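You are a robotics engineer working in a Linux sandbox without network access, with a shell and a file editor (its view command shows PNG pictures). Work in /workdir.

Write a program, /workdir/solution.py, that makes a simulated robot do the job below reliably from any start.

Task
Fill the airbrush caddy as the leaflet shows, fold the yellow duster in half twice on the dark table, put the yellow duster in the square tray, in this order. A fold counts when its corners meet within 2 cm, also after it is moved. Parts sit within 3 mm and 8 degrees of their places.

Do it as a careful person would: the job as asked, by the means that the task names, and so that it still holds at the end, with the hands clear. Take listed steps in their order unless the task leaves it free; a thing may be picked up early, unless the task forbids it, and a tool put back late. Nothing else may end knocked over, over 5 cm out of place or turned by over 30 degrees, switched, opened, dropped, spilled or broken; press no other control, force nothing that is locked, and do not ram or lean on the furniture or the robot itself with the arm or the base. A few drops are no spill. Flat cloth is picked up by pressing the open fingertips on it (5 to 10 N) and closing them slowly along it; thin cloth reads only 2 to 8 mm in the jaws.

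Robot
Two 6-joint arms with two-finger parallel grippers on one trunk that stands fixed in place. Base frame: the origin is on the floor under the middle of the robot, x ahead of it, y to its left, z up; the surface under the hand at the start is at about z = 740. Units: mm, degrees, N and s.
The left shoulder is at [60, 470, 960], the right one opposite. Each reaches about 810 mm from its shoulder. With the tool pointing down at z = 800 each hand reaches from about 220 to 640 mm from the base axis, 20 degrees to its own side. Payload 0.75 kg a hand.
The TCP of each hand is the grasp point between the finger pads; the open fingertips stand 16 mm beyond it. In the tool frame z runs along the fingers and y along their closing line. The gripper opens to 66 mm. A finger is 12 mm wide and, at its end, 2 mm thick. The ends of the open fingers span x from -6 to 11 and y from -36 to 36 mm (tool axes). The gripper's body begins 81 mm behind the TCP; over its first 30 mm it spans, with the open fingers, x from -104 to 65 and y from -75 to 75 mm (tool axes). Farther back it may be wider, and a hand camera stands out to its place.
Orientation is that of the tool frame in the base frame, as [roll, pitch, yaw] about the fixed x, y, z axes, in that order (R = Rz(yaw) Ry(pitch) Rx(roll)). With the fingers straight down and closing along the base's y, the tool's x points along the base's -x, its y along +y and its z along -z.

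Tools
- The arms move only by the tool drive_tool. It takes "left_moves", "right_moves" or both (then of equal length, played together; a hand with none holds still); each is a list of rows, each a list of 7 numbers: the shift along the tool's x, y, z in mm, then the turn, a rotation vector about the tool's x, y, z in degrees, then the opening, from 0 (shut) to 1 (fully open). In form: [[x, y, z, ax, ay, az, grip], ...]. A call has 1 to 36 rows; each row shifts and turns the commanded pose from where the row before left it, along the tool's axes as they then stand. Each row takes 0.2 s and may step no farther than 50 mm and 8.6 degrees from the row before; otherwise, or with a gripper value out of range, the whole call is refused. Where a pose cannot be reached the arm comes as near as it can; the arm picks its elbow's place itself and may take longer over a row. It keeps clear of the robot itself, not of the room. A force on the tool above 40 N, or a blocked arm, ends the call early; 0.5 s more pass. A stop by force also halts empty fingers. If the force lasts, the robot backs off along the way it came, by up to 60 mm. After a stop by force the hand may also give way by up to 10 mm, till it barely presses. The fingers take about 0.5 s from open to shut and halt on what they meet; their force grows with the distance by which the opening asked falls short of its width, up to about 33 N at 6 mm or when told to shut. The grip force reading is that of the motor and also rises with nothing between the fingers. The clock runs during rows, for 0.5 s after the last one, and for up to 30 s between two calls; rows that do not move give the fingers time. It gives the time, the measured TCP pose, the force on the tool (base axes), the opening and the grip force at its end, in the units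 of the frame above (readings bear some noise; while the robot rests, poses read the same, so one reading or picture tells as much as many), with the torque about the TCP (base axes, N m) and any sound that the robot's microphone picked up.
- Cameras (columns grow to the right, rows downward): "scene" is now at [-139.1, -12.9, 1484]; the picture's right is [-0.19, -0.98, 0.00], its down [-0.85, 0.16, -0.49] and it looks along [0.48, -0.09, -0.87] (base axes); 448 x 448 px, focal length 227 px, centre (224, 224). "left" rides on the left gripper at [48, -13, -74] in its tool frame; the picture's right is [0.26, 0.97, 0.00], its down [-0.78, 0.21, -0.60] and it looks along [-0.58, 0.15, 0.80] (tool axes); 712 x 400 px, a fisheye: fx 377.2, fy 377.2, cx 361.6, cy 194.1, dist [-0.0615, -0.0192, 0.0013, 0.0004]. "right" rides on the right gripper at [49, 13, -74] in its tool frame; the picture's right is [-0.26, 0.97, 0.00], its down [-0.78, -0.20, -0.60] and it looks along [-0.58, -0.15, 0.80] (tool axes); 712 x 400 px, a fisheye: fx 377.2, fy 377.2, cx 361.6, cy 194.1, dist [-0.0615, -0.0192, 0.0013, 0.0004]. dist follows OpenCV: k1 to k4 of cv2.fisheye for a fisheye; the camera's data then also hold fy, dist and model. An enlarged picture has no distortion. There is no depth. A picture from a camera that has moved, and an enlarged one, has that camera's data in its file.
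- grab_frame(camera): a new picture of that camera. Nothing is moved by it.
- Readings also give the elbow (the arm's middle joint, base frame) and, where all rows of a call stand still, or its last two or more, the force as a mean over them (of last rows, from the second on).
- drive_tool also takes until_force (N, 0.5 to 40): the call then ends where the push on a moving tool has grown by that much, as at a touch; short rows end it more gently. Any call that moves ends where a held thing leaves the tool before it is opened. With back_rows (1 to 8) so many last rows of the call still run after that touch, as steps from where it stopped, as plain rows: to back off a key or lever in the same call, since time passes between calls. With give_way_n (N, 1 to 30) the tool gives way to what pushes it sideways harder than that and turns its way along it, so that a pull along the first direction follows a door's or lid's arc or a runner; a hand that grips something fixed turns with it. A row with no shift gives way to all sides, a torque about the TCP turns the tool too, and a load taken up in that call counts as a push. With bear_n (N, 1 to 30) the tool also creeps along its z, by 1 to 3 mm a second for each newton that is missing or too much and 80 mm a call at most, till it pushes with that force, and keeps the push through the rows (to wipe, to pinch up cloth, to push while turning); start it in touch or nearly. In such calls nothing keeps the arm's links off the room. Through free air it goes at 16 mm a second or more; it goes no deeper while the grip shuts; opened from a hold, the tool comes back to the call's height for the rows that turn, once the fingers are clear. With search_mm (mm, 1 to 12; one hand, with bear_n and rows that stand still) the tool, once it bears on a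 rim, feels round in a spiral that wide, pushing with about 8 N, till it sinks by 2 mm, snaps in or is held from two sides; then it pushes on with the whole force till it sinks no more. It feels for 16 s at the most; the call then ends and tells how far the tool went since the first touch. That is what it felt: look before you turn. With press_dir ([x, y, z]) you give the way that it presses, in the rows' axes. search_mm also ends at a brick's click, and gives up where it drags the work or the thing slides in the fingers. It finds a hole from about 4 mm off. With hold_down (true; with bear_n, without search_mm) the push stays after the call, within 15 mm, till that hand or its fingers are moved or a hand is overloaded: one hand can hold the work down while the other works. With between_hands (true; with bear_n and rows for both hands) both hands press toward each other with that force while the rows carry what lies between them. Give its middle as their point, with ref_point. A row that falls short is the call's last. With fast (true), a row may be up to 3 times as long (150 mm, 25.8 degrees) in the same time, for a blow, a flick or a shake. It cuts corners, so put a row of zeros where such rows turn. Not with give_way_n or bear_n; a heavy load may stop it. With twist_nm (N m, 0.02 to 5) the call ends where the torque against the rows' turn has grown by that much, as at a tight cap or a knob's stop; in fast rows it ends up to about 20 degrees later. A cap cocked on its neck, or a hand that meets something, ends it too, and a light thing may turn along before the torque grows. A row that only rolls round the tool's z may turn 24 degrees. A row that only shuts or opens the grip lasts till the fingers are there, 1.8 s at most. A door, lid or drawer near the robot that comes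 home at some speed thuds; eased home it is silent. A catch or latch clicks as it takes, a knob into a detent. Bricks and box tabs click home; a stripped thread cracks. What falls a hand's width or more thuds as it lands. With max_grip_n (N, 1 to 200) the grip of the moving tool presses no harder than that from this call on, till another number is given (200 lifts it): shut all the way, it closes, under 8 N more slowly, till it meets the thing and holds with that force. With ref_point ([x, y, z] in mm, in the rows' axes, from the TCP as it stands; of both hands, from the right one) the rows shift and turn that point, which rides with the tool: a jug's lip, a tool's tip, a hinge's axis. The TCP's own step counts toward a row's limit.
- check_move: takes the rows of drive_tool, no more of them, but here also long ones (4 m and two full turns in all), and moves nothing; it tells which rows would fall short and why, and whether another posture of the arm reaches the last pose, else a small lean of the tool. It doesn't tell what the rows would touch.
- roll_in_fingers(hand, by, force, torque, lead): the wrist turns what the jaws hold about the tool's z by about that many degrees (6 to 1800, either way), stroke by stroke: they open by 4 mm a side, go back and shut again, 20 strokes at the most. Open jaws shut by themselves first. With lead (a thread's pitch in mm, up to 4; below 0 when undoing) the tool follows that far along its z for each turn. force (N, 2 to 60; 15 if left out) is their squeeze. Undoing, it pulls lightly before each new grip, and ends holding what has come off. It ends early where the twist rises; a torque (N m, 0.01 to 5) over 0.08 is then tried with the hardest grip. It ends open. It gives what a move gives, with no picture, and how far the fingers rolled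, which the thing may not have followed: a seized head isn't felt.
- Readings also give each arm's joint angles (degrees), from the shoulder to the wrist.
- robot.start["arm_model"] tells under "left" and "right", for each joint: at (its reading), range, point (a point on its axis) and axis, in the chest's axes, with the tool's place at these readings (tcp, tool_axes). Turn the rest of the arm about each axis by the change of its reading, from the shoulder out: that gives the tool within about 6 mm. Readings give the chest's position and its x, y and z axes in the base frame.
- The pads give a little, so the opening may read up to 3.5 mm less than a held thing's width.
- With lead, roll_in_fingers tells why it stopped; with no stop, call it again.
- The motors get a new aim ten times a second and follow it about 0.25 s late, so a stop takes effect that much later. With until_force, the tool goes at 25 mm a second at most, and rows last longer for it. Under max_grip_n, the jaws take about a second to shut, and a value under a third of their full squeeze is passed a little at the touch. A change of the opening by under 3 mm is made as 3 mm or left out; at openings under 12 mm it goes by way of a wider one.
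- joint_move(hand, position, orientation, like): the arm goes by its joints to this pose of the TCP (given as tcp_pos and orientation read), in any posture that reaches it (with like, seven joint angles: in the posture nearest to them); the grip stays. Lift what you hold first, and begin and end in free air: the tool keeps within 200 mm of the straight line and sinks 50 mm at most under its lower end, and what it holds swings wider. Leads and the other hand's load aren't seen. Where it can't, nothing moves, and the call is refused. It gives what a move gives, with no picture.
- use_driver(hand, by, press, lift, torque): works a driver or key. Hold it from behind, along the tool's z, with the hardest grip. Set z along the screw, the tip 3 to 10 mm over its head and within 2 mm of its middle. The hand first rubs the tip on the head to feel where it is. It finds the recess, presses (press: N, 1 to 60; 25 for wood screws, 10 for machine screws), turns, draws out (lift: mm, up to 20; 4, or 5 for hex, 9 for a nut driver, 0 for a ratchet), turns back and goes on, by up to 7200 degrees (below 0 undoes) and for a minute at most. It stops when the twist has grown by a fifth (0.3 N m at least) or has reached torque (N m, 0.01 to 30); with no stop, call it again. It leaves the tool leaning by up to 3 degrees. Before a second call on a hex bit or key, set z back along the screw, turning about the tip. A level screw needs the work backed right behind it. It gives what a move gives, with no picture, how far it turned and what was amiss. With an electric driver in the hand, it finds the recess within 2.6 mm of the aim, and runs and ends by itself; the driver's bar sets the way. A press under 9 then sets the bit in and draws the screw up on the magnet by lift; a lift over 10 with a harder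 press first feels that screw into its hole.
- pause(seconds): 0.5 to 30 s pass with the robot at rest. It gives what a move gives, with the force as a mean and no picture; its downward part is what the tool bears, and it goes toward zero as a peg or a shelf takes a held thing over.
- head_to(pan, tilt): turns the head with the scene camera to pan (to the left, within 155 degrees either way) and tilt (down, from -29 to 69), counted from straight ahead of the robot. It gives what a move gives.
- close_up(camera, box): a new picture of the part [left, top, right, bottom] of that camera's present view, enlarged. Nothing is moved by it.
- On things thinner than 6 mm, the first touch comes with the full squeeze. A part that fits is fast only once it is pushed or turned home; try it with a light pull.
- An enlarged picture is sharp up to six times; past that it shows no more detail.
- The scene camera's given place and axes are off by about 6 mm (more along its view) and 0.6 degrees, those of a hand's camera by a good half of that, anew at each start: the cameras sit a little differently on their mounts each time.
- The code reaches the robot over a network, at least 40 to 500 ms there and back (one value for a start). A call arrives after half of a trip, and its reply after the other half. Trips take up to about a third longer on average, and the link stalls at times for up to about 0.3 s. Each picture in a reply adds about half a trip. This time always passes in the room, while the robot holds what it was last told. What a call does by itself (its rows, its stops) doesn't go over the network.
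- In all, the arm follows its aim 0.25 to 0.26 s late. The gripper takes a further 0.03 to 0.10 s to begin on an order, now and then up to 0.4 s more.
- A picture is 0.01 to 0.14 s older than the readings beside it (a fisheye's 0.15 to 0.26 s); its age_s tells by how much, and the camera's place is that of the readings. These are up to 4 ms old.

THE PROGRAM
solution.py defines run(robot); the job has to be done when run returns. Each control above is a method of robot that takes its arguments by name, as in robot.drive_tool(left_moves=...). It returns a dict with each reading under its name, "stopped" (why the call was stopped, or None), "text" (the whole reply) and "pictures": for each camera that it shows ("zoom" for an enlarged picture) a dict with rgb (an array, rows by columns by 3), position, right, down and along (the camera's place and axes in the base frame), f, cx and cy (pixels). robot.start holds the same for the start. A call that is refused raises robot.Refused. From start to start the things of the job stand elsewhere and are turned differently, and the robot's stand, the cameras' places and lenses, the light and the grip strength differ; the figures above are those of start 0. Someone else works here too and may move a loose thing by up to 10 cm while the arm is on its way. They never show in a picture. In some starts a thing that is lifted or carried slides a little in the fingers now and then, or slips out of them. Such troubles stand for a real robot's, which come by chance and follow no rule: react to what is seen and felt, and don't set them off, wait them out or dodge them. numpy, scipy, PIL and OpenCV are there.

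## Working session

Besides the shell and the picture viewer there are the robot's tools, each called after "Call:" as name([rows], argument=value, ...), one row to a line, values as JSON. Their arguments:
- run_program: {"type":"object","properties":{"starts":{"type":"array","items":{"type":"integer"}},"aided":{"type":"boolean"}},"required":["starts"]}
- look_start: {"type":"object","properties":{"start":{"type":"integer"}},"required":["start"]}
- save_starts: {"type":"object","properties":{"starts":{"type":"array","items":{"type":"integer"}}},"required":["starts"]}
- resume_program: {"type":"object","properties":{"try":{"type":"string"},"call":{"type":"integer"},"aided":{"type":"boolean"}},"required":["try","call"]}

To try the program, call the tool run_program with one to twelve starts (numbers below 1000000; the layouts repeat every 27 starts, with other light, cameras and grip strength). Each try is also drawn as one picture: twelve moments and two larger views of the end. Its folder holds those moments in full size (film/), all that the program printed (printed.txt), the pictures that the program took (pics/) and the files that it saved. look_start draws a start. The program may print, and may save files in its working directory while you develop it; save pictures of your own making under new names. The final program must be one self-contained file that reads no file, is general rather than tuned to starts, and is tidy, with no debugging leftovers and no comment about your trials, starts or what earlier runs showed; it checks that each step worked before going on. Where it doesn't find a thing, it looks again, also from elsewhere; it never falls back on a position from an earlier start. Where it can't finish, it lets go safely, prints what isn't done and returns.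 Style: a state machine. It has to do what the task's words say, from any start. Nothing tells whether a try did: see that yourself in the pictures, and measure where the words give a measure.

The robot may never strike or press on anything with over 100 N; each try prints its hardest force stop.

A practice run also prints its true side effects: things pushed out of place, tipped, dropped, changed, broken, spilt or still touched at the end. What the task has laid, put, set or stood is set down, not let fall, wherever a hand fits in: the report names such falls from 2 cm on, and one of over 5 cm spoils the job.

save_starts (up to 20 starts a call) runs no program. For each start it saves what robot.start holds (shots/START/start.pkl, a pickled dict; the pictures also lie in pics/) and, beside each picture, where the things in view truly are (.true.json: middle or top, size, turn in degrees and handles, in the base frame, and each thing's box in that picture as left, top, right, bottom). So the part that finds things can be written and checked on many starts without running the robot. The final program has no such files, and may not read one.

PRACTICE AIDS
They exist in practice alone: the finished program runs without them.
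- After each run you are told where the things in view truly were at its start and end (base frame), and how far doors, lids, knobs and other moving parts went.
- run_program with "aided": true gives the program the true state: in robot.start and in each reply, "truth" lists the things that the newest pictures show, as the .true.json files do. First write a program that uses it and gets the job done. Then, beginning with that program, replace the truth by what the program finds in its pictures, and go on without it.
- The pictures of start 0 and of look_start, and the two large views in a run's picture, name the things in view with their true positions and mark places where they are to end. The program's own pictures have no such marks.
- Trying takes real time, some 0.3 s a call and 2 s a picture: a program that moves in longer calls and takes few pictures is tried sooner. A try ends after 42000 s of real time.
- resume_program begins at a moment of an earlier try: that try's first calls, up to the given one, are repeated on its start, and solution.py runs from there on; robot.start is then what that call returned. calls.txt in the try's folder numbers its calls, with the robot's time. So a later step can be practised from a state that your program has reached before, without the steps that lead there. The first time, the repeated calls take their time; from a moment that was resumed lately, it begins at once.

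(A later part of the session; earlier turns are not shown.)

```bash
cd /workdir; cat src/30_vision.py
```

```text
# ------------------------------------------------------------------ vision

def camera_pose(picture):
    axes = np.array([picture['right'], picture['down'], picture['along']]).T
    return pose(Rotation.from_matrix(axes).as_matrix(), picture['position'])


def tones(rgb):
    """Lightness and two colour differences, all on a log scale."""
    r, g, b = cv2.split(np.log(rgb.astype(np.float32) + 20))
    return cv2.merge([(r + g + b) / 3, r - g, g - b])


# Tones of the materials against those of the board: their means and their spreads.
TONES = {
    'board': ((-0.03, 0, 0), (0.13, 0.025, 0.03)),
    'table': ((-0.4, 0.07, 0.06), (0.12, 0.022, 0.025)),
    'duster': ((-0.12, 0.24, 0.9), (0.08, 0.03, 0.06)),
    'wood': ((-0.22, 0.3, 0.43), (0.13, 0.03, 0.045)),
    'red': ((-0.7, 0.88, 0.22), (0.3, 0.17, 0.17)),
    'orange': ((-0.6, 0.6, 0.78), (0.25, 0.08, 0.3)),
    'yellow': ((-0.42, 0.25, 1.12), (0.24, 0.06, 0.3)),
    'brass': ((-0.72, 0.25, 0.72), (0.26, 0.08, 0.2)),
    'green': ((-0.7, -0.42, 0.52), (0.28, 0.14, 0.17)),
    'blue': ((-0.6, -0.18, -0.37), (0.28, 0.13, 0.13)),
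    'purple': ((-0.55, 0.39, -0.42), (0.26, 0.08, 0.16)),
    'teal': ((-0.22, -0.03, 0.12), (0.2, 0.07, 0.12)),
    'white': ((0.05, 0.1, 0.12), (0.24, 0.04, 0.07)),
    'steel': ((-0.12, 0.12, 0.14), (0.18, 0.035, 0.05)),
    'black': ((-1.0, 0.12, 0.16), (0.22, 0.08, 0.17)),
    'bore': ((-1.5, 0.45, 0.6), (0.35, 0.15, 0.3)),
}
BACKDROPS = ('board', 'table', 'duster', 'wood')


def density(image, material):
    mean, deviation = np.float32(TONES[material])
    return (1 + (((image - mean) / deviation) ** 2).sum(-1) / 10) ** -6.5 / deviation.prod()


class Colours(dict):
    """For each material, how likely each pixel of a picture shows it."""

    def __init__(self, image):
        super().__init__()
        self.image, self.backdrop = image, sum(density(image, name) for name in BACKDROPS) + 8

    @property
    def yellowness(self):
        """1 on yellow cloth in any light, 0 on wood and on grey."""
        return np.clip((self.image[..., 2] - 0.35) / 0.4, 0, 1) * (abs(self.image[..., 1] - 0.22) < 0.17)

    def __missing__(self, material):
        if material in ('chrome', 'mirror'):
            self[material] = 30 / (self.backdrop + 22)
        elif material.endswith(' label'):
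            self[material] = np.maximum(self[material.split()[0]], self['white'])
        else:
            own = density(self.image, material)
            self[material] = own / (self.backdrop + own * (material not in BACKDROPS))
        return self[material]


def sample(image, uv):
    grid = (uv.reshape(-1, uv.shape[-2] if uv.ndim > 1 else 1, 2) - 0.5).astype(np.float32)
    values = cv2.remap(image, grid, None, cv2.INTER_LINEAR, borderMode=cv2.BORDER_REPLICATE)
    return values.reshape(uv.shape[:-1] + image.shape[2:])


class View:
    """An undistorted picture with the pose of its camera."""
    DIRECTIONS = 8
    EDGE_WEIGHTS = np.float32([1, 1.3, 1.3])

    def __init__(self, rgb, f, centre, T, hand=None):
        self.rgb, self.f, self.centre, self.T, self.hand = rgb, f, np.array(centre, float), T, hand
        self.size = np.array(rgb.shape[1::-1])
        self.sharp = tones(cv2.GaussianBlur(rgb.astype(np.float32), (0, 0), 0.8)) * self.EDGE_WEIGHTS
        self.balance = np.zeros(3, np.float32)

    @property
    def eye(self):
        return self.T[:3, 3]

    def project(self, points):
        local = carry(inverse(self.T), points)
        return local[..., :2] / np.maximum(local[..., 2:], 1) * self.f + self.centre

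    def ray(self, uv):
        flat = (np.asarray(uv) - self.centre) / self.f
        return np.concatenate([flat, np.ones(flat.shape[:-1] + (1,))], -1) @ self.T[:3, :3].T

    def on_plane(self, uv, height):
        ray = self.ray(uv)
        return self.eye + ray * (height - self.eye[2]) / np.minimum(ray[..., 2:], -1e-6)

    def scale(self, point):
        """Pixels per mm at a point."""
        return self.f / max((point - self.eye) @ self.T[:3, 2], 20)

    def covers(self, uv, margin=3):
        return ((uv > margin) & (uv < self.size - margin)).all(-1)

    def from_above(self, low, high, height, step):
        """The picture laid flat: rows run along x, columns along y."""
        x, y = np.meshgrid(np.arange(low[0], high[0], step), np.arange(low[1], high[1], step), indexing='ij')
        uv = self.project(np.dstack([x, y, np.full(x.shape, height)]))
        return sample(self.rgb, uv), self.covers(uv)

    def visible(self, points, things):
        """Which points are in the picture and not behind one of the things."""
        clear = self.covers(self.project(points))
        ray, far = unit(self.eye - points), norm(self.eye - points)
        for thing in list(things) + ([self.hand] if self.hand else []):
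            slack = 0.5 if thing is self.hand else -0.12
            nearest = ((thing.middle - points) * ray).sum(1)
            miss = norm(points + ray * nearest[:, None] - thing.middle)
            half = np.sqrt(np.maximum(thing.shape.reach ** 2 - miss ** 2, 0))
            first, last = np.maximum(nearest - half, 0.7), np.minimum(nearest + half, far - 8)
            check = np.flatnonzero(clear & (last > first) & (half > 0))
            if len(check):
                steps = first[check, None] + (last - first)[check, None] * np.linspace(0, 1, 40) ** 1.5
                way = points[check, None] + steps[..., None] * ray[check, None]
                clear[check] = thing.distance(way).min(1) > slack
        return clear

    def outline(self, thing, others=(), step=None):
        """Visible edge points of a thing and their tangents, in its own frame."""
        step = step or max(1.5, 4 / self.scale(thing.middle))
        points, tangents = thing.shape.edges(carry(inverse(thing.T), self.eye), step)
        seen = self.visible(carry(thing.T, points), [thing, *others])
        return points[seen], tangents[seen]

    def coloured(self, thing, others=(), step=3.5):
        """Where a thing's visible surface falls in the picture, and its materials there."""
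        points, materials = thing.shape.surface(step, carry(inverse(thing.T), self.eye))
        # An upright mirror shows what it stands on, which tells nothing.
        telling = (materials != 'mirror') | (thing.T[2, 2] < 0.5)
        points, materials = carry(thing.T, points[telling]), materials[telling]
        seen = self.visible(points, [thing, *others])
        return self.project(points[seen]), materials[seen]

    def colour_match(self, thing, others=()):
        """The share of a thing's surface that has the right colour, and how far its surroundings have that too."""
        uv, materials = self.coloured(thing, others, 2)
        edge, normals = self.trace(thing.T, *self.outline(thing, others))
        if not len(uv) or not len(edge):
            return 0.0, 1.0
        halo = np.concatenate([edge + normals * side * 3 * self.scale(thing.middle) for side in (1, -1)])
        body = self.project(carry(thing.T, thing.shape.surface(2)[0]))
        halo = halo[cKDTree(body).query(halo)[0] > 2.2 * self.scale(thing.middle)]
        inside, around = (Colours(sample(self.sharp, points) / self.EDGE_WEIGHTS - self.balance)
                          for points in (uv, np.vstack([halo, uv[:1]])))
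        shares = {material: materials == material for material in set(materials)}
        return (sum(inside[material][own].sum() for material, own in shares.items()) / len(uv),
                sum(around[material].mean() * own.mean() for material, own in shares.items()))

    def edge_match(self, thing, others=()):
        """How well the picture's edges lie on a thing's outline and run along it."""
        uv, normals = self.trace(thing.T, *self.outline(thing, others))
        if not len(uv):
            return 0.0
        step = max(1, self.scale(thing.middle) / 3)
        across, along = (norm(sample(self.sharp, uv + way) - sample(self.sharp, uv - way)) / 2
                         for way in (normals * step, normals[:, ::-1] * (step, -step)))
        slope = np.maximum(across - 1.3 * along - 0.003, 0)
        return float(np.mean(slope / (slope + 0.012)))

    def trace(self, T, points, tangents):
        """Where edge points fall in the picture, and their normals there."""
        uv = self.project(carry(T, points))
        along = unit(self.project(carry(T, points + 0.05 * tangents)) - uv)
        return uv, along[:, ::-1] * (1, -1)

    def nearest_edges(self, uv, normals, reach):
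        """Offset and strength of the best edge across each point."""
        offsets = np.arange(-reach - 1, reach + 1.1, 0.5)
        across = uv[:, None] + offsets[None, :, None] * normals[:, None]
        sideways = normals[:, None, ::-1] * (1.5, -1.5)
        profile = sum(sample(self.sharp, across + k * sideways) for k in (-1, 0, 1)) / 3
        slope, offsets = norm(profile[:, 2:] - profile[:, :-2]), offsets[1:-1]
        middle = slope[:, 1:-1]
        peak = (middle >= slope[:, :-2]) & (middle >= slope[:, 2:])
        merit = peak * np.sqrt(middle) * np.exp(-0.5 * (offsets[1:-1] / reach) ** 2)
        best, rows = merit.argmax(1) + 1, np.arange(len(uv))
        before, at, after = (slope[rows, best + k] for k in (-1, 0, 1))
        between = np.clip((before - after) / np.minimum(before - 2 * at + after, -1e-9), -1, 1)
        return offsets[best] + 0.25 * between, at * (merit.max(1) > 0)


class Patch:
    """A window of a view at about one pixel per mm, for sliding templates over it."""

    def __init__(self, view, uv, half, scale):
        self.view, self.shrink = view, max(1.0, scale / 1.5)
        cells = int(half / self.shrink) + 2
        self.corner = np.asarray(uv, float) - cells * self.shrink
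        grid = np.dstack(np.meshgrid(*[np.arange(2 * cells + 1)] * 2)) * self.shrink + self.corner
        rgb = view.rgb if self.shrink < 1.3 else cv2.GaussianBlur(view.rgb, (0, 0), 0.4 * self.shrink)
        rgb = cv2.morphologyEx(sample(rgb, grid), cv2.MORPH_OPEN, np.ones((3, 3), np.uint8), anchor=(1, 1))
        smooth = tones(cv2.GaussianBlur(rgb.astype(np.float32), (0, 0), 0.7))
        self.colours, self.width = Colours(smooth - view.balance), len(grid)
        gx, gy = (cv2.Sobel(smooth * View.EDGE_WEIGHTS, cv2.CV_32F, *order) / 8 for order in ((1, 0), (0, 1)))
        turns = np.arange(View.DIRECTIONS) * np.pi / View.DIRECTIONS
        slopes = np.array([norm(gx * np.float32(np.cos(a)) + gy * np.float32(np.sin(a))) for a in turns])
        slopes = np.maximum(slopes - 1.3 * np.roll(slopes, View.DIRECTIONS // 2, 0) - 0.003, 0)
        self.edges = slopes / (slopes + 0.012) * view.covers(grid, 0)

    def slide(self, maps, uv, reach):
        """Mean of each map at its point, for every shift within reach."""
        cells = int(reach / self.shrink)
        total = np.zeros((2 * cells + 1,) * 2, np.float32)
        last = self.width - 2 * cells - 1
        for image, (u, v) in zip(maps, np.rint((uv - self.corner) / self.shrink).astype(int) - cells):
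            if 0 <= u <= last and 0 <= v <= last:
                total += image[v:v + 2 * cells + 1, u:u + 2 * cells + 1]
        return total / max(len(uv), 1)

    def edge_score(self, uv, normals, reach):
        bins = np.rint(np.arctan2(normals[:, 1], normals[:, 0]) / np.pi * View.DIRECTIONS).astype(int)
        return self.slide([self.edges[b % View.DIRECTIONS] for b in bins], uv, reach)

    def colour_score(self, uv, materials, reach):
        return self.slide([self.colours[m] for m in materials], uv, reach)

    def shifts(self, score):
        """The shift in the picture that each cell of a score stands for."""
        return (np.dstack(np.indices(score.shape)[::-1]) - len(score) // 2) * self.shrink


def peaks(score, apart, count):
    """Rows and columns of the highest local maxima."""
    cells = np.argwhere(score >= cv2.dilate(score, np.ones((2 * apart + 1,) * 2, np.uint8)))
    return [tuple(cell) for cell in cells[np.argsort(-score[tuple(cells.T)])[:count]]]


def picture_jacobian(view, T, points):
    """How the pixels of a thing's points move with a twist of its pose: N x 2 x 6."""
    world = carry(T, points)
    local = carry(inverse(view.T), world)
    axes = view.T[:3, :3].T
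    rows = (axes[None, :2] - local[:, :2, None] / local[:, 2:, None] * axes[2]) * (view.f / local[:, 2, None, None])
    return np.concatenate([rows, np.cross((world - T[:3, 3])[:, None], rows) * RAD], -1)


def follow_shift(view, T, points, shift, doubt):
    """The likeliest pose that moves these points by a shift in the picture."""
    goal = view.project(carry(T, points)).mean(0) + shift
    for _ in range(2):
        J = picture_jacobian(view, T, points).mean(0)
        miss = goal - view.project(carry(T, points)).mean(0)
        T = twisted(T, doubt @ J.T @ np.linalg.solve(J @ doubt @ J.T + 0.01 * np.eye(2), miss))
    return T


class Fit:
    """A fitted pose, what the pictures told about it, and the share of its edges that were found."""

    def __init__(self, T, information, found, count):
        self.T, self.information, self.found, self.count = T, information, found, count


def fit(thing, views, doubt, others=(), start=None, reaches=(5, 3.5, 2.5, 2, 1.5)):
    """Move a thing onto the edges in the views. Its own pose, with covariance `doubt`, is the prior."""
    T = thing.T if start is None else start
    prior = np.linalg.inv(doubt + 1e-6 * np.eye(6))
    outlines = []
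    for step, reach in enumerate(reaches):
        if step in (0, len(reaches) - 2):
            outlines = [(view, *view.outline(thing.at(T), others)) for view in views]
            outlines = [entry for entry in outlines if len(entry[1])]
        if not outlines:
            return Fit(T, np.zeros((6, 6)), 0.0, 0)
        rows = []
        for view, points, tangents in outlines:
            uv, normals = view.trace(T, points, tangents)
            rows.append(((normals[:, :, None] * picture_jacobian(view, T, points)).sum(1),
                         *view.nearest_edges(uv, normals, reach)))
        J, offsets, strength = joined(rows)
        trust = strength ** 2 / (strength ** 2 + 0.03 ** 2)
        astray, change = twist_between(T, thing.T), np.zeros(6)
        for _ in range(4):
            weights = trust / (1 + ((offsets - J @ change) / (0.3 * reach)) ** 2) / (0.5 * reach) ** 2
            information, pull = J.T @ (J * weights[:, None]), J.T @ (weights * offsets)
            change = np.linalg.solve(information + prior, pull + prior @ astray)
        T = twisted(T, change)
    found = np.mean((abs(offsets - J @ change) < 1) * np.clip(strength / 0.03, 0, 1))
    return Fit(T, information, float(found), len(offsets))


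def surprise(A, B, doubt):
    """Squared distance of two poses in standard deviations."""
    twist = twist_between(A, B)
    return twist @ np.linalg.solve(doubt + 1e-6 * np.eye(6), twist)


def align(thing, view, doubt, reach, others, trials):
    """Slide a thing's outline over the picture by up to `reach` mm from each trial pose, and fit the best matches."""
    scale, worth = view.scale(thing.middle), 0.012
    points, tangents = view.outline(thing, others)
    traces = [view.trace(T, points, tangents) for T in trials]
    every = np.concatenate([uv for uv, _ in traces])
    low, high = every.min(0), every.max(0)
    patch = Patch(view, (low + high) / 2, (high - low).max() / 2 + reach * scale + 4, scale)
    J = picture_jacobian(view, thing.T, points).mean(0)
    firmness, matches = np.linalg.inv(J @ doubt @ J.T + np.eye(2)), []
    for T, (uv, normals) in zip(trials, traces):
        score = cv2.GaussianBlur(patch.edge_score(uv, normals, reach * scale), (0, 0), 0.7)
        shifts = patch.shifts(score)
        score -= worth / 3 * ((shifts @ firmness) * shifts).sum(-1)
        matches += [(score[cell], T, shifts[cell]) for cell in peaks(score, 2, 2)]
    starts = [thing.T] + [follow_shift(view, T, points, shift, doubt)
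                          for _, T, shift in sorted(matches, key=lambda match: -match[0])[:3]]
    reaches = [pixels for pixels in (20, 14, 10) if pixels < 1.6 * scale] + [7, 5, 3.5, 2.5, 2, 1.5]
    fits = [fit(thing, [view], doubt, others, start, reaches) for start in starts]
    return max(fits, key=lambda found: found.found - worth / 2 * surprise(thing.T, found.T, doubt))


def search(thing, view, doubt, others=()):
    """Align a thing, trying as many distances and rolls as its covariance calls for."""
    sight = unit(thing.middle - view.eye)
    points = carry(thing.T, view.outline(thing, others)[0])
    if len(points) < 12:
        return Fit(thing.T, np.zeros((6, 6)), 0.0, 0)
    centre = points.mean(0)
    size = norm(np.cross(points - centre, sight)).mean()
    M = lever(centre - thing.T[:3, 3])
    local = M @ doubt @ M.T
    steps = []
    for direction, grain in ((np.r_[sight, 0, 0, 0], norm(centre - view.eye) / size), (np.r_[0, 0, 0, sight], 1 / size / RAD)):
        grain *= max(0.8, 2.5 / view.scale(centre))
        count = min(int(2.5 * np.sqrt(direction @ local @ direction) / grain + 0.5), 7)
        steps.append([direction * grain * k for k in range(-count, count + 1)])
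    pivot = pose(position=centre)
    trials = [twisted(pivot, a + b) @ inverse(pivot) @ thing.T for a in steps[0] for b in steps[1]]
    across = np.eye(3) - np.outer(sight, sight)
    reach = 2 + 3 * np.sqrt(np.linalg.eigvalsh(across @ local[:3, :3] @ across)[-1])
    return align(thing, view, doubt, reach, others, trials)
```

```bash
cd /workdir; cat src/35_scene.py
```

```text
# --------------------------------------------------------------- the scene

class Head:
    """The scene camera, with the correction that makes the table level in its pictures."""
    DOUBT = spread(7, 0.7)

    def __init__(self, link):
        self.link, self.correction, self.tones = link, np.eye(4), np.float32([5.25, -0.04, 0])
        self.f = link.robot.start['pictures']['scene']['f']
        self.eye = np.array(link.robot.start['pictures']['scene']['position'])

    def survey(self, target, columns=3, rows=2, f=1200):
        """Turn to a point and join enlarged pictures into one view."""
        way = target - self.eye
        self.link.call('head_to', pan=float(bearing(way)), tilt=float(np.clip(90 - angle(way, -Z), 0, 68)))
        tile = int(round(448 * self.f / f))
        left, top = 224 - columns * tile // 2, 224 - rows * tile // 2
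        boxes = [[left + i * tile, top + j * tile, left + (i + 1) * tile, top + (j + 1) * tile]
                 for j in range(rows) for i in range(columns)]
        view = self.stitch([self.link.call('close_up', camera='scene', box=box)['pictures']['zoom'] for box in boxes], columns)
        self.T = view.T
        return view

    def glance(self, points):
        """One enlarged picture that holds the points, without turning the head."""
        uv = View(np.zeros((1, 1, 3), np.uint8), self.f, (224, 224), self.T).project(points)
        half = max(np.ptp(uv, axis=0).max() / 2 + 2, 38)
        centre = np.clip((uv.min(0) + uv.max(0)) / 2, half, 448 - half)
        box = np.r_[centre - half, centre + half].astype(int).tolist()
        view = self.stitch([self.link.call('close_up', camera='scene', box=box)['pictures']['zoom']], 1)
        balance(view, self.tones)
        return view

    def stitch(self, tiles, columns):
        """Join tiles, each brought to the exposure of its neighbours."""
        def gain(a, b):
            return np.median((a.mean(0) + 2) / (b.mean(0) + 2))
        images = [tile['rgb'].astype(np.float32) for tile in tiles]
        for k, image in enumerate(images):
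            gains = [gain(images[k - columns][-2:], image[:2])] if k >= columns else []
            if k % columns:
                gains.append(gain(images[k - 1][:, -2:].swapaxes(0, 1), image[:, :2].swapaxes(0, 1)))
            image *= np.mean(gains or 1)
        rgb = np.vstack([np.hstack(images[k:k + columns]) for k in range(0, len(images), columns)])
        first = tiles[0]
        return View(rgb.clip(0, 255).astype(np.uint8), first['f'], (first['cx'], first['cy']),
                    camera_pose(first) @ self.correction)

    def confirms(self, view, world):
        """Whether the caddy is still where it was."""
        caddy = world.caddy
        found = search(caddy, view, spread([2, 2, 0.3], [0.05, 0.05, 1]), world.others())
        return found.found > 0.5 and norm(twist_between(caddy.T, found.T) * (1, 1, 0, 0, 0, 2)) < 2

    def level(self, view, caddy):
        """Fit the caddy and its board, and correct the camera so that they lie flat. Gives the caddy's pose."""
        both = Compound([(CADDY, np.eye(4)), (BOARD, BOARD_FROM_CADDY)], (-91, 0, 0), 230)
        for shape, reaches in ((CADDY, (7, 5, 3.5, 2.5)), (both, (5, 3.5, 2.5, 2, 1.5)), (both, (2, 1.5))):
            H = lever(caddy[:3, 3] - view.eye)
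            doubt = H @ self.DOUBT @ H.T + spread([60, 60, 0.1], [0.01, 0.01, 10])
            found = fit(Thing('caddy', shape, caddy), [view], doubt, reaches=reaches)
            if found.found < 0.4:
                raise Trouble('the caddy is not seen')
            error = self.DOUBT @ H.T @ np.linalg.solve(doubt, twist_between(caddy, found.T))
            level = twisted(view.T, -error)
            seen = level @ inverse(view.T) @ found.T
            caddy = pose(turn(Z * bearing(seen[:3, 0])), (*seen[:2, 3], BOARD_Z))
            self.correction, view.T = self.correction @ inverse(view.T) @ level, level
        return caddy


def find_caddy(view):
    """The rough pose of the caddy, by the pattern of its holes and rings seen from above."""
    low, step, half = np.array([200, -600]), 2.0, 66
    flat = tones(view.from_above(low, (900, 800), BOARD_Z + Caddy.TOP, step)[0]) * View.EDGE_WEIGHTS
    cells = np.dstack(np.meshgrid(*[np.arange(-half, half + 1) * step] * 2, [0], indexing='ij'))
    best = (-1, None)
    for heading in range(-45, 46, 3):
        local = cells @ turn(Z * heading)
        on_top = CADDY.rack.distance(local + Z) < 0
        pattern = np.zeros(local.shape, np.float32)
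        for _, ring, place, radius in KIT.values():
            out = norm(local[..., :2] - place) - radius
            pattern[out < Caddy.RING_WIDTH] = np.subtract(TONES[ring][0], TONES['wood'][0]) * View.EDGE_WEIGHTS
            pattern[out < 0] = (-0.6, 0, 0)
        pattern[on_top] -= pattern[on_top].mean(0)
        mask = on_top.astype(np.float32)
        mean, square = (cv2.filter2D(image, -1, mask / mask.sum()) for image in (flat, flat * flat))
        match = sum(cv2.filter2D(flat[..., k], -1, pattern[..., k] * mask) for k in range(3))
        match /= np.sqrt(((square - mean * mean).sum(-1) + 0.01) * mask.sum() * (pattern[on_top] ** 2).sum())
        cell = np.unravel_index(match.argmax(), match.shape)
        if match[cell] > best[0]:
            best = (match[cell], pose(turn(Z * heading), (*(low + np.array(cell) * step), BOARD_Z)))
    note('caddy match', best[0])  # dev
    if best[0] < 0.4:
        raise Trouble('the caddy is not seen')
    return best[1]


def board_tones(view, world):
    """The board's tones in a view: the reference for that camera's colours."""
    grid = np.stack(np.meshgrid(np.linspace(-160, 10, 18), np.linspace(-140, 140, 28), 0), -1).reshape(-1, 3)
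    points = carry(world.board.T, grid)
    points = points[view.visible(points, world.others())]
    if len(points) < 40:
        return None
    return np.median(sample(view.sharp, view.project(points)), 0) / View.EDGE_WEIGHTS


def balance(view, reference):
    """Set a view's reference tones; its exposure is the one that best explains the backdrops."""
    pixels = view.sharp[::12, ::12].reshape(-1, 3) / View.EDGE_WEIGHTS - reference
    exposures = np.arange(-0.6, 0.61, 0.05, dtype=np.float32)[:, None] * np.float32(X)
    fitness = [np.log(Colours(pixels - exposure).backdrop).mean() - exposure[0] ** 2 for exposure in exposures]
    view.balance = reference + exposures[np.argmax(fitness)]


def attitudes(shape):
    """Rotations in which a part may be found, each with a cost for being unusual."""
    if shape is AIRBRUSH:
        return [(turn(Z * heading) @ turn(X * roll), 0.02) for heading in range(0, 360, 6) for roll in (0, 180)]
    return [(np.eye(3), 0)] + [(turn(Z * heading) @ turn(Y * tilt), cost)
                               for tilt, step, cost in ((24, 45, 0.08), (90, 15, 0.08)) for heading in range(0, 360, step)]


def lowered(world, thing, eye):
    """A thing moved along the line of sight to where it rests on something."""
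    way = (thing.middle - eye) / (eye[2] - thing.middle[2])
    points = carry(thing.T, thing.shape.surface(4)[0])
    drops = points[:, 2].min() - TABLE_Z - np.arange(0, 40, 0.5)
    gaps = np.min([floor.distance(points + drops[:, None, None] * way).min(1) for floor in world.floors], 0)
    first = np.argmax(gaps > -1.5)
    return thing.at(shifted(thing.T, way * drops[first + np.argmax(np.minimum(gaps[first:first + 4], -0.1))]))


def wobble(world, thing):
    """How many mm a thing is from standing steadily on what lies under it."""
    points = carry(thing.T, thing.shape.surface(3)[0])
    gaps = np.min([floor.distance(points) for floor in world.floors], 0)
    weight = carry(thing.T, thing.shape.middle + Y * 16 * (thing.shape is AIRBRUSH))
    for gap in range(1, 12):
        feet = points[gaps < gap, :2].astype(np.float32)
        if len(feet) > 2 and cv2.pointPolygonTest(cv2.convexHull(feet), tuple(weight[:2]), False) >= 0:
            break
    return gap


def merit_of(view, thing, others=()):
    """How well a thing at a pose explains a view: about 1 where it is right."""
    inside, around = view.colour_match(thing, others)
    thing.why = (view.edge_match(thing, others), inside, around)  # dev
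    return view.edge_match(thing, others) + 0.7 * (min(inside, 0.75) - around)


FAINT_COLOURS = ('black', 'brass', 'steel')


class Finder:
    """Finds loose parts anywhere in a view by their colours and outlines."""

    def __init__(self, view, world):
        self.view, self.world = view, world
        self.shrink = max(1.6 * view.scale(view.on_plane(view.size / 2, BOARD_Z)), 1)
        small = cv2.resize(view.rgb, None, fx=1 / self.shrink, fy=1 / self.shrink, interpolation=cv2.INTER_AREA)
        self.colours = Colours(tones(small) - view.balance)
        uv = (np.dstack(np.indices(small.shape[:2])[::-1]) + 0.5) * self.shrink
        ground = view.on_plane(uv, BOARD_Z + 20)
        self.open = ((world.reachable(ground) | world.reachable(view.on_plane(uv, TABLE_Z)))
                     * np.where(world.caddy.distance(ground - 10 * Z) < 0, 0.4, 1))
        self.sure = []

    def spots(self, material, count):
        """Places in the picture with a patch of a colour."""
        likeness = self.colours[material]
        score = (cv2.GaussianBlur(likeness, (0, 0), 3) - cv2.GaussianBlur(likeness, (0, 0), 12)) * self.open
        spots = (np.array([cell[::-1] for cell in peaks(score, 8, 40) if score[cell] > 0.04]).reshape(-1, 2) + 0.5) * self.shrink
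        return spots[self.view.visible(self.view.on_plane(spots, TABLE_Z - 5), self.sure)][:count] if len(spots) else []

    def matches(self, name, uv, key):
        """The best fits of a part whose key colour is near a pixel, each with its merit."""
        view, shape, reach = self.view, shape_of(name), 17
        centre = view.on_plane(uv, BOARD_Z + 10)
        scale = view.scale(centre)
        patch = Patch(view, uv, (1.6 * shape.reach + reach + 5) * scale, scale)
        points, materials = shape.surface(3)
        anchor, rough = points[materials == key].mean(0), []
        for rotation, cost in attitudes(shape):
            lying_cup = key == 'steel' and rotation[2, 2] < 0.5
            thing = Thing(name, shape, pose(rotation, centre - rotation @ (shape.middle if lying_cup else anchor)))
            score = (cv2.GaussianBlur(patch.edge_score(*view.trace(thing.T, *view.outline(thing)), reach * scale), (0, 0), 1)
                     + 0.4 * patch.colour_score(*view.coloured(thing), reach * scale))
            cell = peaks(score, 1, 1)[0]
            shift = view.on_plane(uv + patch.shifts(score)[cell], centre[2]) - centre
            rough.append((score[cell] - cost, thing.at(shifted(thing.T, shift)), cost))
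        rough.sort(key=lambda match: -match[0])
        fits = [self.refined(thing, cost) for merit, thing, cost in rough[:4] if merit > max(0.3, rough[0][0] - 0.15)]
        if shape is AIRBRUSH and fits:
            best = max(fits, key=lambda match: match[0])[1]
            rolled = [best.at(best.T @ pose(turn(X * roll))) for roll in range(0, 360, 15)]
            rolled = [thing for thing in rolled if -0.5 < thing.T[2, 1] < 0.75]
            rolled.sort(key=lambda thing: 0.02 * wobble(self.world, lowered(self.world, thing, view.eye)) - merit_of(view, thing))
            fits += [self.refined(thing, 0.02) for thing in rolled[:6]]
        return fits

    def refined(self, thing, cost):
        view = self.view
        doubt = spread([4, 4, 1], 7 if cost else 1.5)
        found = fit(lowered(self.world, thing, view.eye), [view], doubt, reaches=(7, 5, 3.5, 2.5, 2, 1.5))
        thing = lowered(self.world, thing.at(found.T), view.eye)
        sight = np.r_[unit(thing.middle - view.eye), 0, 0, 0] * (4 if cost else 1)
        thing.plain = not cost
        thing.doubt = (np.linalg.inv(np.linalg.inv(doubt) + found.information / 20) + spread([2, 2, 1], 0.7)
                       + np.outer(sight, sight))
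        cost += 0.025 * max(wobble(self.world, thing) - 2, 0) + 0.15 * (self.world.caddy.distance(thing.middle - 25 * Z) < 0)
        return merit_of(view, thing, self.sure) - cost - (not self.world.reachable(thing.middle)), thing

    def find(self, names):
        """Give each part the best match that no other part has taken."""
        taken, matches = [part for part in self.world.parts.values() if part.name not in names], []
        self.sure = list(taken)
        for name in sorted(names, key=lambda name: (key_colour(name) in FAINT_COLOURS, -shape_of(name).reach)):
            key = key_colour(name)
            own = [match for uv in self.spots(key, 10 if key in FAINT_COLOURS else 4) for match in self.matches(name, uv, key)]
            self.sure += [thing for merit, thing in sorted(own, key=lambda match: -match[0])[:1] if merit > 1.05 and key != 'steel']
            matches += own
        found = {}
        self.all = matches  # dev
        for merit, thing in sorted(matches, key=lambda match: -match[0]):
            core = carry(thing.T, thing.shape.surface(5)[0] * 0.7 + thing.shape.middle * 0.3)
            if merit > 0.6 and thing.name not in found and all(other.distance(core).min() > 0 for other in taken):
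                found[thing.name] = thing
                thing.merit = merit  # dev
                taken.append(thing)
        return found


class Flat:
    """A thin thing with a closed outline in its xy plane."""

    def __init__(self, outline):
        self.outline, self.middle, self.reach = outline, outline.mean(0), 0

    def edges(self, eye, step):
        return self.outline, unit(np.roll(self.outline, -2, 0) - np.roll(self.outline, 2, 0))


def yellow_outline(view, low, high, height):
    """The outline of the largest yellow patch in a rectangle at one height, and its area."""
    flat, covered = view.from_above(low, high, height, 1)
    image = tones(cv2.GaussianBlur(flat, (0, 0), 0.8)) - view.balance
    mask = cv2.morphologyEx(np.uint8(Colours(image).yellowness * covered > 0.5), cv2.MORPH_OPEN, np.ones((3, 3), np.uint8))
    # The sheen on a fold is paler than the rest.
    mask |= cv2.morphologyEx(mask, cv2.MORPH_CLOSE, np.ones((15, 15), np.uint8)) & (image[..., 2] > 0.22) & (image[..., 0] > -0.1)
    contours = cv2.findContours(mask, cv2.RETR_EXTERNAL, cv2.CHAIN_APPROX_NONE)[0]
    if not contours or max(map(cv2.contourArea, contours)) < 150:
        raise Trouble('the duster is not seen')
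    contour = max(contours, key=cv2.contourArea)
    return np.c_[contour[:, 0, ::-1] + low, np.full(len(contour), height)], cv2.contourArea(contour)


def cloth_rim(view, near, reach=50):
    """The duster's outline round a place."""
    return yellow_outline(view, near[:2] - reach, near[:2] + reach, near[2])[0]


def cloth_corner(view, near, outward, reach=50):
    """The duster's corner that points outward, sought round a place."""
    rim, outward = cloth_rim(view, near, reach), unit(outward)
    along = rim @ outward
    corner = rim[along > along.max() - 1].mean(0) + outward
    if abs(corner - near).max() > reach - 3 or not view.visible(corner + np.outer((2, 4), outward), []).all():
        raise Trouble("the duster's corner is not seen")
    return corner


class Cloth:
    """The duster's outline and corners as a view shows them, taken to lie at one height."""

    def __init__(self, view, height=TABLE_Z + 1):
        rim, self.area = yellow_outline(view, (150, -800), (850, 700), height)
        if self.area < 6000:
            raise Trouble('the duster is not seen')
        self.whole = view.covers(view.project(rim), 6).all()
        self.middle = rim.mean(0)
        self.outline = rim + unit(rim - self.middle) * 0.5
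        self.heading = (cv2.minAreaRect(np.float32(rim[:, :2]))[2] + 45) % 90 - 45
        self.size = np.ptp(rim @ turn(Z * self.heading), axis=0)[:2]
        # Near right, far right, far left, near left.
        self.corners = np.array([self.outline[np.argmax(self.outline @ towards(self.heading + diagonal))]
                                 for diagonal in (-135, -45, 45, 135)])

    @property
    def folds(self):
        """How many folds the outline's size tells of; None where it fits no number."""
        for folds, size in enumerate(((262, 262), (262, 132), (135, 135))):
            if abs(self.size - size).max() < 30 and self.area > 0.8 * self.size.prod():
                return folds
        return None

    def edge_near(self, point, outward):
        """Where a line through a point leaves the duster."""
        offsets = self.outline - point
        along = offsets @ outward
        return point + outward * along[norm(offsets - np.outer(along, outward)) < 5].max(initial=-99)

    def landmark(self):
        smooth = sum(np.roll(self.outline, k, 0) for k in range(-2, 3))[::4] / 5
        return Thing('duster', Flat(smooth - self.middle), pose(position=self.middle), spread([1.5, 1.5, 1], 0.3))


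def find_tray(view):
    """The tray, as a light square on dark ground."""
    low, step, half = np.array([150, -800]), 4.0, 42
    flat, covered = view.from_above(low, (850, 700), TABLE_Z + 12, step)
    image = tones(flat) - view.balance
    light = np.clip(image[..., 0] - 2 * abs(image[..., 2] - 0.12) + 0.25, 0, 0.4) / 0.4
    cells = np.dstack(np.meshgrid(*[np.arange(-half, half + 1) * step] * 2, [0], indexing='ij'))
    best = (-1, None)
    for heading in range(-45, 45, 5):
        out = abs(cells @ turn(Z * heading)).max(-1)
        inside, border = np.float32(out < 92), np.float32((out > 108) & (out < 120))
        score = (cv2.filter2D(np.float32(light * covered), -1, inside / inside.sum())
                 - cv2.filter2D(np.float32(np.where(covered, light, 0.7)), -1, border / border.sum()))
        cell = np.unravel_index(score.argmax(), score.shape)
        if score[cell] > best[0]:
            best = (score[cell], pose(turn(Z * heading), (*(low + np.array(cell) * step), TABLE_Z)))
    note('tray match', best[0], best[1][:3, 3])  # dev
    if best[0] < 0.5:
        raise Trouble('the tray is not seen')
    tray = Thing('tray', TRAY, best[1])
    found = search(tray, view, spread([4, 4, 0.3], [0.1, 0.1, 2]))
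    return tray.at(found.T) if found.found > 0.5 else tray
```

```bash
cd /workdir; cat src/40_arm.py
```

```text
# -------------------------------------------------------------------- arms

class Trouble(Exception):
    """A step did not work as planned."""


class Link:
    """The robot's controls and its newest readings."""

    def __init__(self, robot):
        self.robot, self.readings = robot, robot.start

    def call(self, control, **arguments):
        try:
            reply = getattr(self.robot, control)(**arguments)
        except self.robot.Refused as refusal:
            raise Trouble(f'{control} was refused: {refusal}') from refusal
        if 'left_tcp_pos' in reply:
            self.readings = reply
        return reply


def hinge(axis, degrees):
    """Rotations about one base axis, for any array of angles."""
    cross = np.cross(np.eye(3), axis)
    radians = np.asarray(degrees)[..., None, None] * RAD
    return np.eye(3) + np.sin(radians) * cross + (1 - np.cos(radians)) * cross @ cross


class Chain:
    """An arm's kinematics as its motors read them. Works on stacks of poses and of joint angles."""
    UPPER_ARM, FOREARM, HAND = np.array([59.55, 0, 300]), 300.0, 199.74

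    def __init__(self, side):
        self.side, self.shoulder = side, np.array([60, 470 * side, 960.0])

    def forward(self, q):
        q = np.moveaxis(q, -1, 0)
        upper = hinge(Z, -self.side * q[0]) @ hinge(Y, q[1])
        fore = upper @ hinge(Y, q[2])
        tool = fore @ hinge(Z, -self.side * q[3]) @ hinge(Y, q[4]) @ hinge(Z, -self.side * q[5])
        T = np.tile(np.eye(4), q.shape[1:] + (1, 1))
        T[..., :3, :3] = tool
        T[..., :3, 3] = self.shoulder + upper @ self.UPPER_ARM + fore[..., 2] * self.FOREARM + tool[..., 2] * self.HAND
        return T

    def joints(self, T):
        """Joint angles with the elbow up; the elbow is straight where the pose is out of reach."""
        x, y, z = np.moveaxis(T[..., :3, 3] - T[..., :3, 2] * self.HAND - self.shoulder, -1, 0)
        upper, crook = norm(self.UPPER_ARM), np.arctan2(self.UPPER_ARM[0], self.UPPER_ARM[2])
        cosine = (x * x + y * y + z * z - upper ** 2 - self.FOREARM ** 2) / (2 * upper * self.FOREARM)
        bend = np.arccos(np.clip(cosine, -1, 1))
        lift = np.arctan2(np.hypot(x, y), z) - np.arctan2(self.FOREARM * np.sin(bend), upper + self.FOREARM * np.cos(bend))
        swivel = np.arctan2(y, x)
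        wrist = hinge(Y, -(lift + bend) / RAD) @ hinge(Z, -swivel / RAD) @ T[..., :3, :3]
        return np.stack([-self.side * swivel, lift - crook, bend + crook,
                         -self.side * np.arctan2(wrist[..., 1, 2], wrist[..., 0, 2]),
                         np.arccos(np.clip(wrist[..., 2, 2], -1, 1)),
                         -self.side * np.arctan2(wrist[..., 2, 1], -wrist[..., 2, 0])], -1) / RAD


class Calibration:
    """A Kalman filter for how the true hand and its camera lie off the readings."""
    OFFSET, SAG, BASE, MOUNT, LOCAL = slice(0, 6), slice(6, 12), slice(12, 18), slice(18, 24), slice(24, 30)
    LOCAL_DOUBT = spread(1.5, 0.3)

    def __init__(self, chain, mount):
        self.chain, self.mount, self.state = chain, mount, np.zeros(30)
        self.doubt = block_diag(np.eye(6) * 2.0 ** 2, np.eye(6) * 0.6 ** 2, spread([7, 7, 3], [0.25, 0.25, 0.7]),
                                spread([2.2, 2.2, 5.5], 0.35, mount[:3, :3]), self.LOCAL_DOUBT)

    def bend(self, q, state):
        """What the true joint angles have over the read ones: offsets, and sag under the arm's weight."""
        _, upper, elbow, roll, pitch, _ = np.moveaxis(q * RAD, -1, 0)
        fore = upper + elbow
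        loads = [0 * fore, 0.6 * (np.sin(upper + 0.2) + np.sin(fore)), np.sin(fore),
                 np.sin(fore) * np.sin(roll) * np.sin(pitch),
                 np.cos(fore) * np.sin(pitch) + np.sin(fore) * np.cos(roll) * np.cos(pitch), 0 * fore]
        return state[self.OFFSET] + state[self.SAG] * np.stack(loads, -1)

    def base(self, state):
        shoulder = pose(position=self.chain.shoulder)
        return twisted(shoulder, state[self.BASE]) @ inverse(shoulder)

    def tool(self, q, state=None):
        state = self.state if state is None else state
        return twisted(self.base(state) @ self.chain.forward(q + self.bend(q, state)), state[self.LOCAL])

    def joints(self, T):
        true = self.chain.joints(inverse(self.base(self.state)) @ twisted(T, -self.state[self.LOCAL]))
        return true - self.bend(true - self.bend(true, self.state), self.state)

    def camera(self, q, state=None):
        state = self.state if state is None else state
        return self.tool(q, state) @ twisted(self.mount, state[self.MOUNT])

    def sensitivity(self, apparent):
        """How the state changes `apparent(state)`, a pose."""
        now = apparent(self.state)
        return np.array([twist_between(now, apparent(self.state + 0.01 * e)) / 0.01 for e in np.eye(30)]).T

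    def learn(self, H, doubt, twist, information):
        """Take in that a thing, expected with covariance `doubt`, was seen off by `twist`."""
        weight = np.linalg.inv(doubt)
        gain = self.doubt @ H.T @ weight
        self.state = self.state - gain @ twist
        self.doubt = self.doubt - gain @ (doubt - np.linalg.inv(weight + information)) @ gain.T

    def wander(self, travel):
        """The error that the joint model leaves changes as the arm moves."""
        keep = np.ones(30)
        keep[self.LOCAL] = np.exp(-travel / 400 - 0.002)
        self.state, self.doubt = self.state * keep, self.doubt * np.outer(keep, keep)
        self.doubt[self.LOCAL, self.LOCAL] += self.LOCAL_DOUBT * (1 - keep[-1] ** 2)


def eased(count):
    t = np.arange(1, count + 1) / count
    return t * t * (3 - 2 * t)


def row_count(A, B, pace):
    """How many rows an eased move takes at a share of the top speed."""
    twist = twist_between(A, B)
    return int(np.ceil(1 + 1.5 * max(norm(twist[:3]) / 45, norm(twist[3:]) / 8) / pace))


def straight(A, B, pace=0.6, count=None):
    twist = twist_between(A, B)
    return np.array([twisted(A, twist * t) for t in eased(count or row_count(A, B, pace))])


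class Arm:
    """One arm. Poses are true tool poses in the world; routes are lists of read joint angles."""
    LOWEST = np.array([-150, -90, 19, -160, 8, -172])
    HIGHEST = np.array([150, 68.5, 165, 160, 122, 172])
    STIFFNESS = np.array([1.4, 1.4, 1.4, 1.4, 1.4, 1.4])     # N m per degree
    WIDEST, LEAST_STEP = 66.0, 0.025

    def __init__(self, link, name):
        self.link, self.name, self.side = link, name, 1 if name == 'left' else -1
        self.chain = Chain(self.side)
        self.lens = link.robot.start['pictures'][name]
        self.calibration = Calibration(self.chain, inverse(self.read_pose()) @ camera_pose(self.lens))
        self.calibrated, self.knows_duster, self.last_look = False, False, self.q
        # Friction: what each joint reads over its command after moving down (row 0) or up (row 1).
        self.lag = np.array([[0.3, 1.8, 1.1, 0.25, 0.15, 0.35], [-0.3, 0.2, 0.1, -0.25, -0.15, -0.35]])
        self.aim, self.aim_known = self.chain.forward(self.q - self.lag.mean(0)), False
        self.grip, self.held, self.parked = 1.0, None, False
        self.tones = np.float32([5.25, -0.04, 0])

    def read(self, key):
        return self.link.readings[f'{self.name}_{key}']

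    def read_pose(self):
        return pose(Rotation.from_euler('xyz', self.read('orientation'), degrees=True).as_matrix(), self.read('tcp_pos'))

    @property
    def q(self):
        coarse = np.delete(np.array(self.read('joint angles'), float), 2)
        fine = self.chain.joints(self.read_pose())
        return fine if abs(fine - coarse).max() < 2 else coarse

    @property
    def T(self):
        return self.calibration.tool(self.q)

    def uncertainty(self, T):
        """The standard deviation of the tool's place at a pose, in mm."""
        q = self.calibration.joints(T)
        H = self.calibration.sensitivity(lambda state: self.calibration.tool(q, state))[:3]
        return np.sqrt(np.linalg.eigvalsh(H @ self.calibration.doubt @ H.T)[-1])

    @property
    def opening(self):
        return self.read('opening')

    def margin(self, q):
        """Degrees to the nearest limit of each joint."""
        return np.minimum(q - self.LOWEST, self.HIGHEST - q)

    def route(self, poses):
        q = self.calibration.joints(poses)
        if self.margin(q).min() < -1.4 or abs(np.diff(np.vstack([self.q, q]), axis=0)).max() > 60:
            raise Trouble('a pose is out of reach')
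        return q

    def aims(self, route):
        """Commanded poses that lead the joints along a route in spite of their friction."""
        lag, before, out = self.q - self.chain.joints(self.aim), self.q, []
        for q in route:
            moving = abs(q - before) > self.LEAST_STEP
            lag = np.where(moving, self.lag[(q > before) * 1, np.arange(6)], lag)
            before = np.where(moving, q, before)
            out.append(self.chain.forward(before - lag))
        return out

    def learn_lag(self, before, route):
        """Update the friction estimate from where a free move ended."""
        lag = self.q - self.chain.joints(self.aim)
        steps = np.diff(np.vstack([before, route]), axis=0)
        for joint, asked in enumerate(steps.T):
            tail = np.cumsum(asked[::-1])
            if abs(tail).max() > self.LEAST_STEP:
                up = int(tail[np.argmax(abs(tail) > self.LEAST_STEP)] > 0)
                change = lag[joint] - self.lag[up, joint]
                self.lag[up, joint] += 0.6 * change
                self.lag[1 - up, joint] += 0.3 * change * (len(route) > 8)
        middle, half = self.lag.mean(0), np.maximum((self.lag[0] - self.lag[1]) / 2, 0.02)
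        self.lag = middle + np.outer((1, -1), half)

    def follow(self, route, opening=None, free=True, **options):
        return drive({self: route}, opening, free, **options)

    def move(self, T, opening=None, pace=0.6, free=True, **options):
        """Go straight to a pose."""
        return self.follow(self.route(straight(self.T, T, pace)), opening, free, **options)

    def miss(self, T, point):
        """How far a point of the tool is from where the pose T would put it."""
        return carry(T, point) - carry(self.T, point)

    def settle(self, T, point=(0, 0, 10), within=0.6, tries=3):
        """Correct the pose until a point of the tool is in its place."""
        if norm(twist_between(self.T, T)[3:]) > 1.5:
            self.move(T, pace=0.3)
        settle({self: carry(T, point)}, point, within, tries)

    def nudge(self, point, goal):
        """A short route that takes a point of the tool to a goal; the wrist, which sticks, is left alone."""
        q, now = self.q, carry(self.T, point)
        J = np.array([carry(self.calibration.tool(q + step), point) - now for step in np.eye(6)[:3]]).T
        step = np.r_[np.linalg.solve(J.T @ J + 0.3 * np.eye(3), J.T @ (goal - now)), 0, 0, 0]
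        return q + step * np.array([[0.5], [1]])

    def jump(self, q):
        """Go by joint_move, which also tells the commanded pose anew."""
        aim = self.chain.forward(q - self.lag.mean(0))
        reply = self.link.call('joint_move', hand=self.name, position=aim[:3, 3].tolist(),
                               orientation=Rotation.from_matrix(aim[:3, :3]).as_euler('xyz', degrees=True).tolist(),
                               like=np.insert(q, 2, 0).tolist())
        self.aim, self.aim_known = aim, not reply['stopped']

    def bear(self, force, direction=-Z, rows=3, **options):
        """Stand still and push along a direction with a force."""
        return self.follow([self.q] * rows, free=False, expect_stop=True, bear_n=force,
                           press_dir=(direction @ self.T[:3, :3]).tolist(), **options)

    def spring(self, force, T):
        """How far the soft joints must be asked beyond a pose to push with a force on what the tool touches there."""
        q = self.calibration.joints(T)
        reach = np.array([self.calibration.tool(q + step)[:3, 3] - T[:3, 3] for step in np.eye(6)]) / RAD / 1000
        return reach @ force / self.STIFFNESS

    def check_hold(self, width):
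        if self.opening < width - 6:
            name, self.held = self.held.name, None
            raise Trouble(f'the {name} has slipped from the fingers')

    def set_opening(self, opening, **options):
        self.follow([self.q], opening, False, **options)

    def look(self, points):
        """An enlarged picture of the hand camera that holds the points."""
        self.calibration.wander(abs(self.q - self.last_look) @ (8, 8, 6, 4, 4, 2))
        self.last_look = self.q
        T, lens = self.calibration.camera(self.q), self.lens
        local = carry(inverse(T), points)
        off_axis = np.minimum(np.arctan2(norm(local[:, :2]), local[:, 2]), 1.0)
        radius = off_axis * (1 + np.polyval([*lens['dist'][::-1], 0], off_axis ** 2))
        uv = unit(local[:, :2]) * radius[:, None] * lens['f'] + (lens['cx'], lens['cy'])
        size = np.array(lens['rgb'].shape[1::-1])
        half = np.minimum(np.clip(np.ptp(uv, axis=0).max() / 2 + 6, 65, 260), size / 2)
        centre = np.clip((uv.min(0) + uv.max(0)) / 2, half, size - half)
        box = np.r_[centre - half, centre + half].astype(int).tolist()
        picture = self.link.call('close_up', camera=self.name, box=box)['pictures']['zoom']
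        view = View(picture['rgb'], picture['f'], (picture['cx'], picture['cy']), T,
                    Thing('fingers', Fingers(self.opening), self.T))
        balance(view, self.tones)
        return view

    def observe(self, view, thing, others=(), least=0.5):
        """Find a thing near its expected pose, and learn about the arm from it. Gives the thing as seen, or None."""
        calibration, q = self.calibration, self.q
        seen_from_camera = inverse(view.T) @ thing.T
        H = calibration.sensitivity(lambda state: calibration.camera(q, state) @ seen_from_camera)
        doubt = H @ calibration.doubt @ H.T + thing.doubt
        found = search(thing, view, doubt, others)
        if found.found < least or found.count < 20:
            return None
        if surprise(thing.T, found.T, doubt) < 45:
            calibration.learn(H, doubt, twist_between(thing.T, found.T), found.information / 4)
        correction = calibration.camera(q) @ inverse(view.T)
        view.T, view.hand = calibration.camera(q), view.hand.at(self.T)
        seen = thing.at(correction @ found.T)
        seen.doubt = np.linalg.inv(np.linalg.inv(thing.doubt) + found.information / 20) + spread(0.7, 0.7)
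        return seen

    def find_fingertips(self):
        """Learn where the hand camera sits from the fingertips in its picture."""
        calibration, tips = self.calibration, Thing('fingertips', Fingertips(self.opening), np.eye(4))
        view = self.look(carry(self.T, [(x, y, 16) for x in (-25, 20) for y in (-55, 55)]))
        view.T, view.hand = twisted(calibration.mount, calibration.state[calibration.MOUNT]), None
        H = calibration.sensitivity(lambda state: twisted(calibration.mount, state[calibration.MOUNT]) @ inverse(view.T))
        doubt = H @ calibration.doubt @ H.T + spread(0.15, 0.2)
        found = search(tips, view, doubt)
        if found.found > 0.6:
            calibration.learn(H, doubt, twist_between(tips.T, found.T), found.information / 4)
        return found.found > 0.6


def drive(routes, opening=None, free=True, expect_stop=False, tremble=0, **options):
    """Play routes of equal length for one or both arms. `opening` is one width or one for each row."""
    arms = list(routes)
    link, before = arms[0].link, [arm.q for arm in arms]
    aims = [arm.aims(routes[arm]) for arm in arms]
    rows = [[] for _ in arms]
    for index, goals in enumerate(zip(*aims)):
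        twists = [twist_between(arm.aim, goal) for arm, goal in zip(arms, goals)]
        pieces = int(max(max(norm(twist[:3]) / 49, norm(twist[3:]) / 8.5) for twist in twists)) + 1
        for arm, twist, moves in zip(arms, twists, rows):
            if opening is not None:
                arm.grip = float(np.clip(np.broadcast_to(opening, len(aims[0]))[index] / arm.WIDEST, 0, 1))
            for _ in range(pieces):
                moves.append([*(twist[:3] @ arm.aim[:3, :3] / pieces), *(twist[3:] @ arm.aim[:3, :3] / pieces), arm.grip])
                arm.aim = twisted(arm.aim, twist / pieces)
    for arm, moves in zip(arms, rows):
        moves.append([0, 0, 0, 0, 0, 0, arm.grip])
        arm.parked = False
        for index, row in enumerate(moves[:len(moves) // 2 * 2]):
            row[0] += tremble * (-1) ** index
    calls = np.array_split(np.array(rows), (len(rows[0]) + 35) // 36, axis=1)
    for call in calls:
        try:
            reply = link.call('drive_tool', **options, **{f'{arm.name}_moves': moves.tolist() for arm, moves in zip(arms, call)})
            short = max(map(float, re.findall(r'short by ([\d.]+) mm', reply['text'])), default=0)
            stopped = reply['stopped'] or (short > 4 and 'a pose was not reached')
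        except Trouble as refusal:
            stopped = str(refusal)
        if stopped or 'bear_n' in options:
            for arm in arms:
                arm.aim, arm.aim_known = arm.chain.forward(arm.q - arm.lag.mean(0)), False
        if stopped:
            if expect_stop:
                return stopped
            raise Trouble(f'the move was stopped: {stopped}')
    if free:
        for arm, q in zip(arms, before):
            arm.learn_lag(q, routes[arm])
    return None


def settle(goals, point, within, tries, weights=(1, 1, 0.5)):
    """Correct one or both arms until a point of each tool is at its goal."""
    for _ in range(tries):
        routes = {arm: arm.nudge(point, goal) for arm, goal in goals.items()
                  if norm((goal - carry(arm.T, point)) * weights) >= within}
        if routes:
            drive(routes)
```

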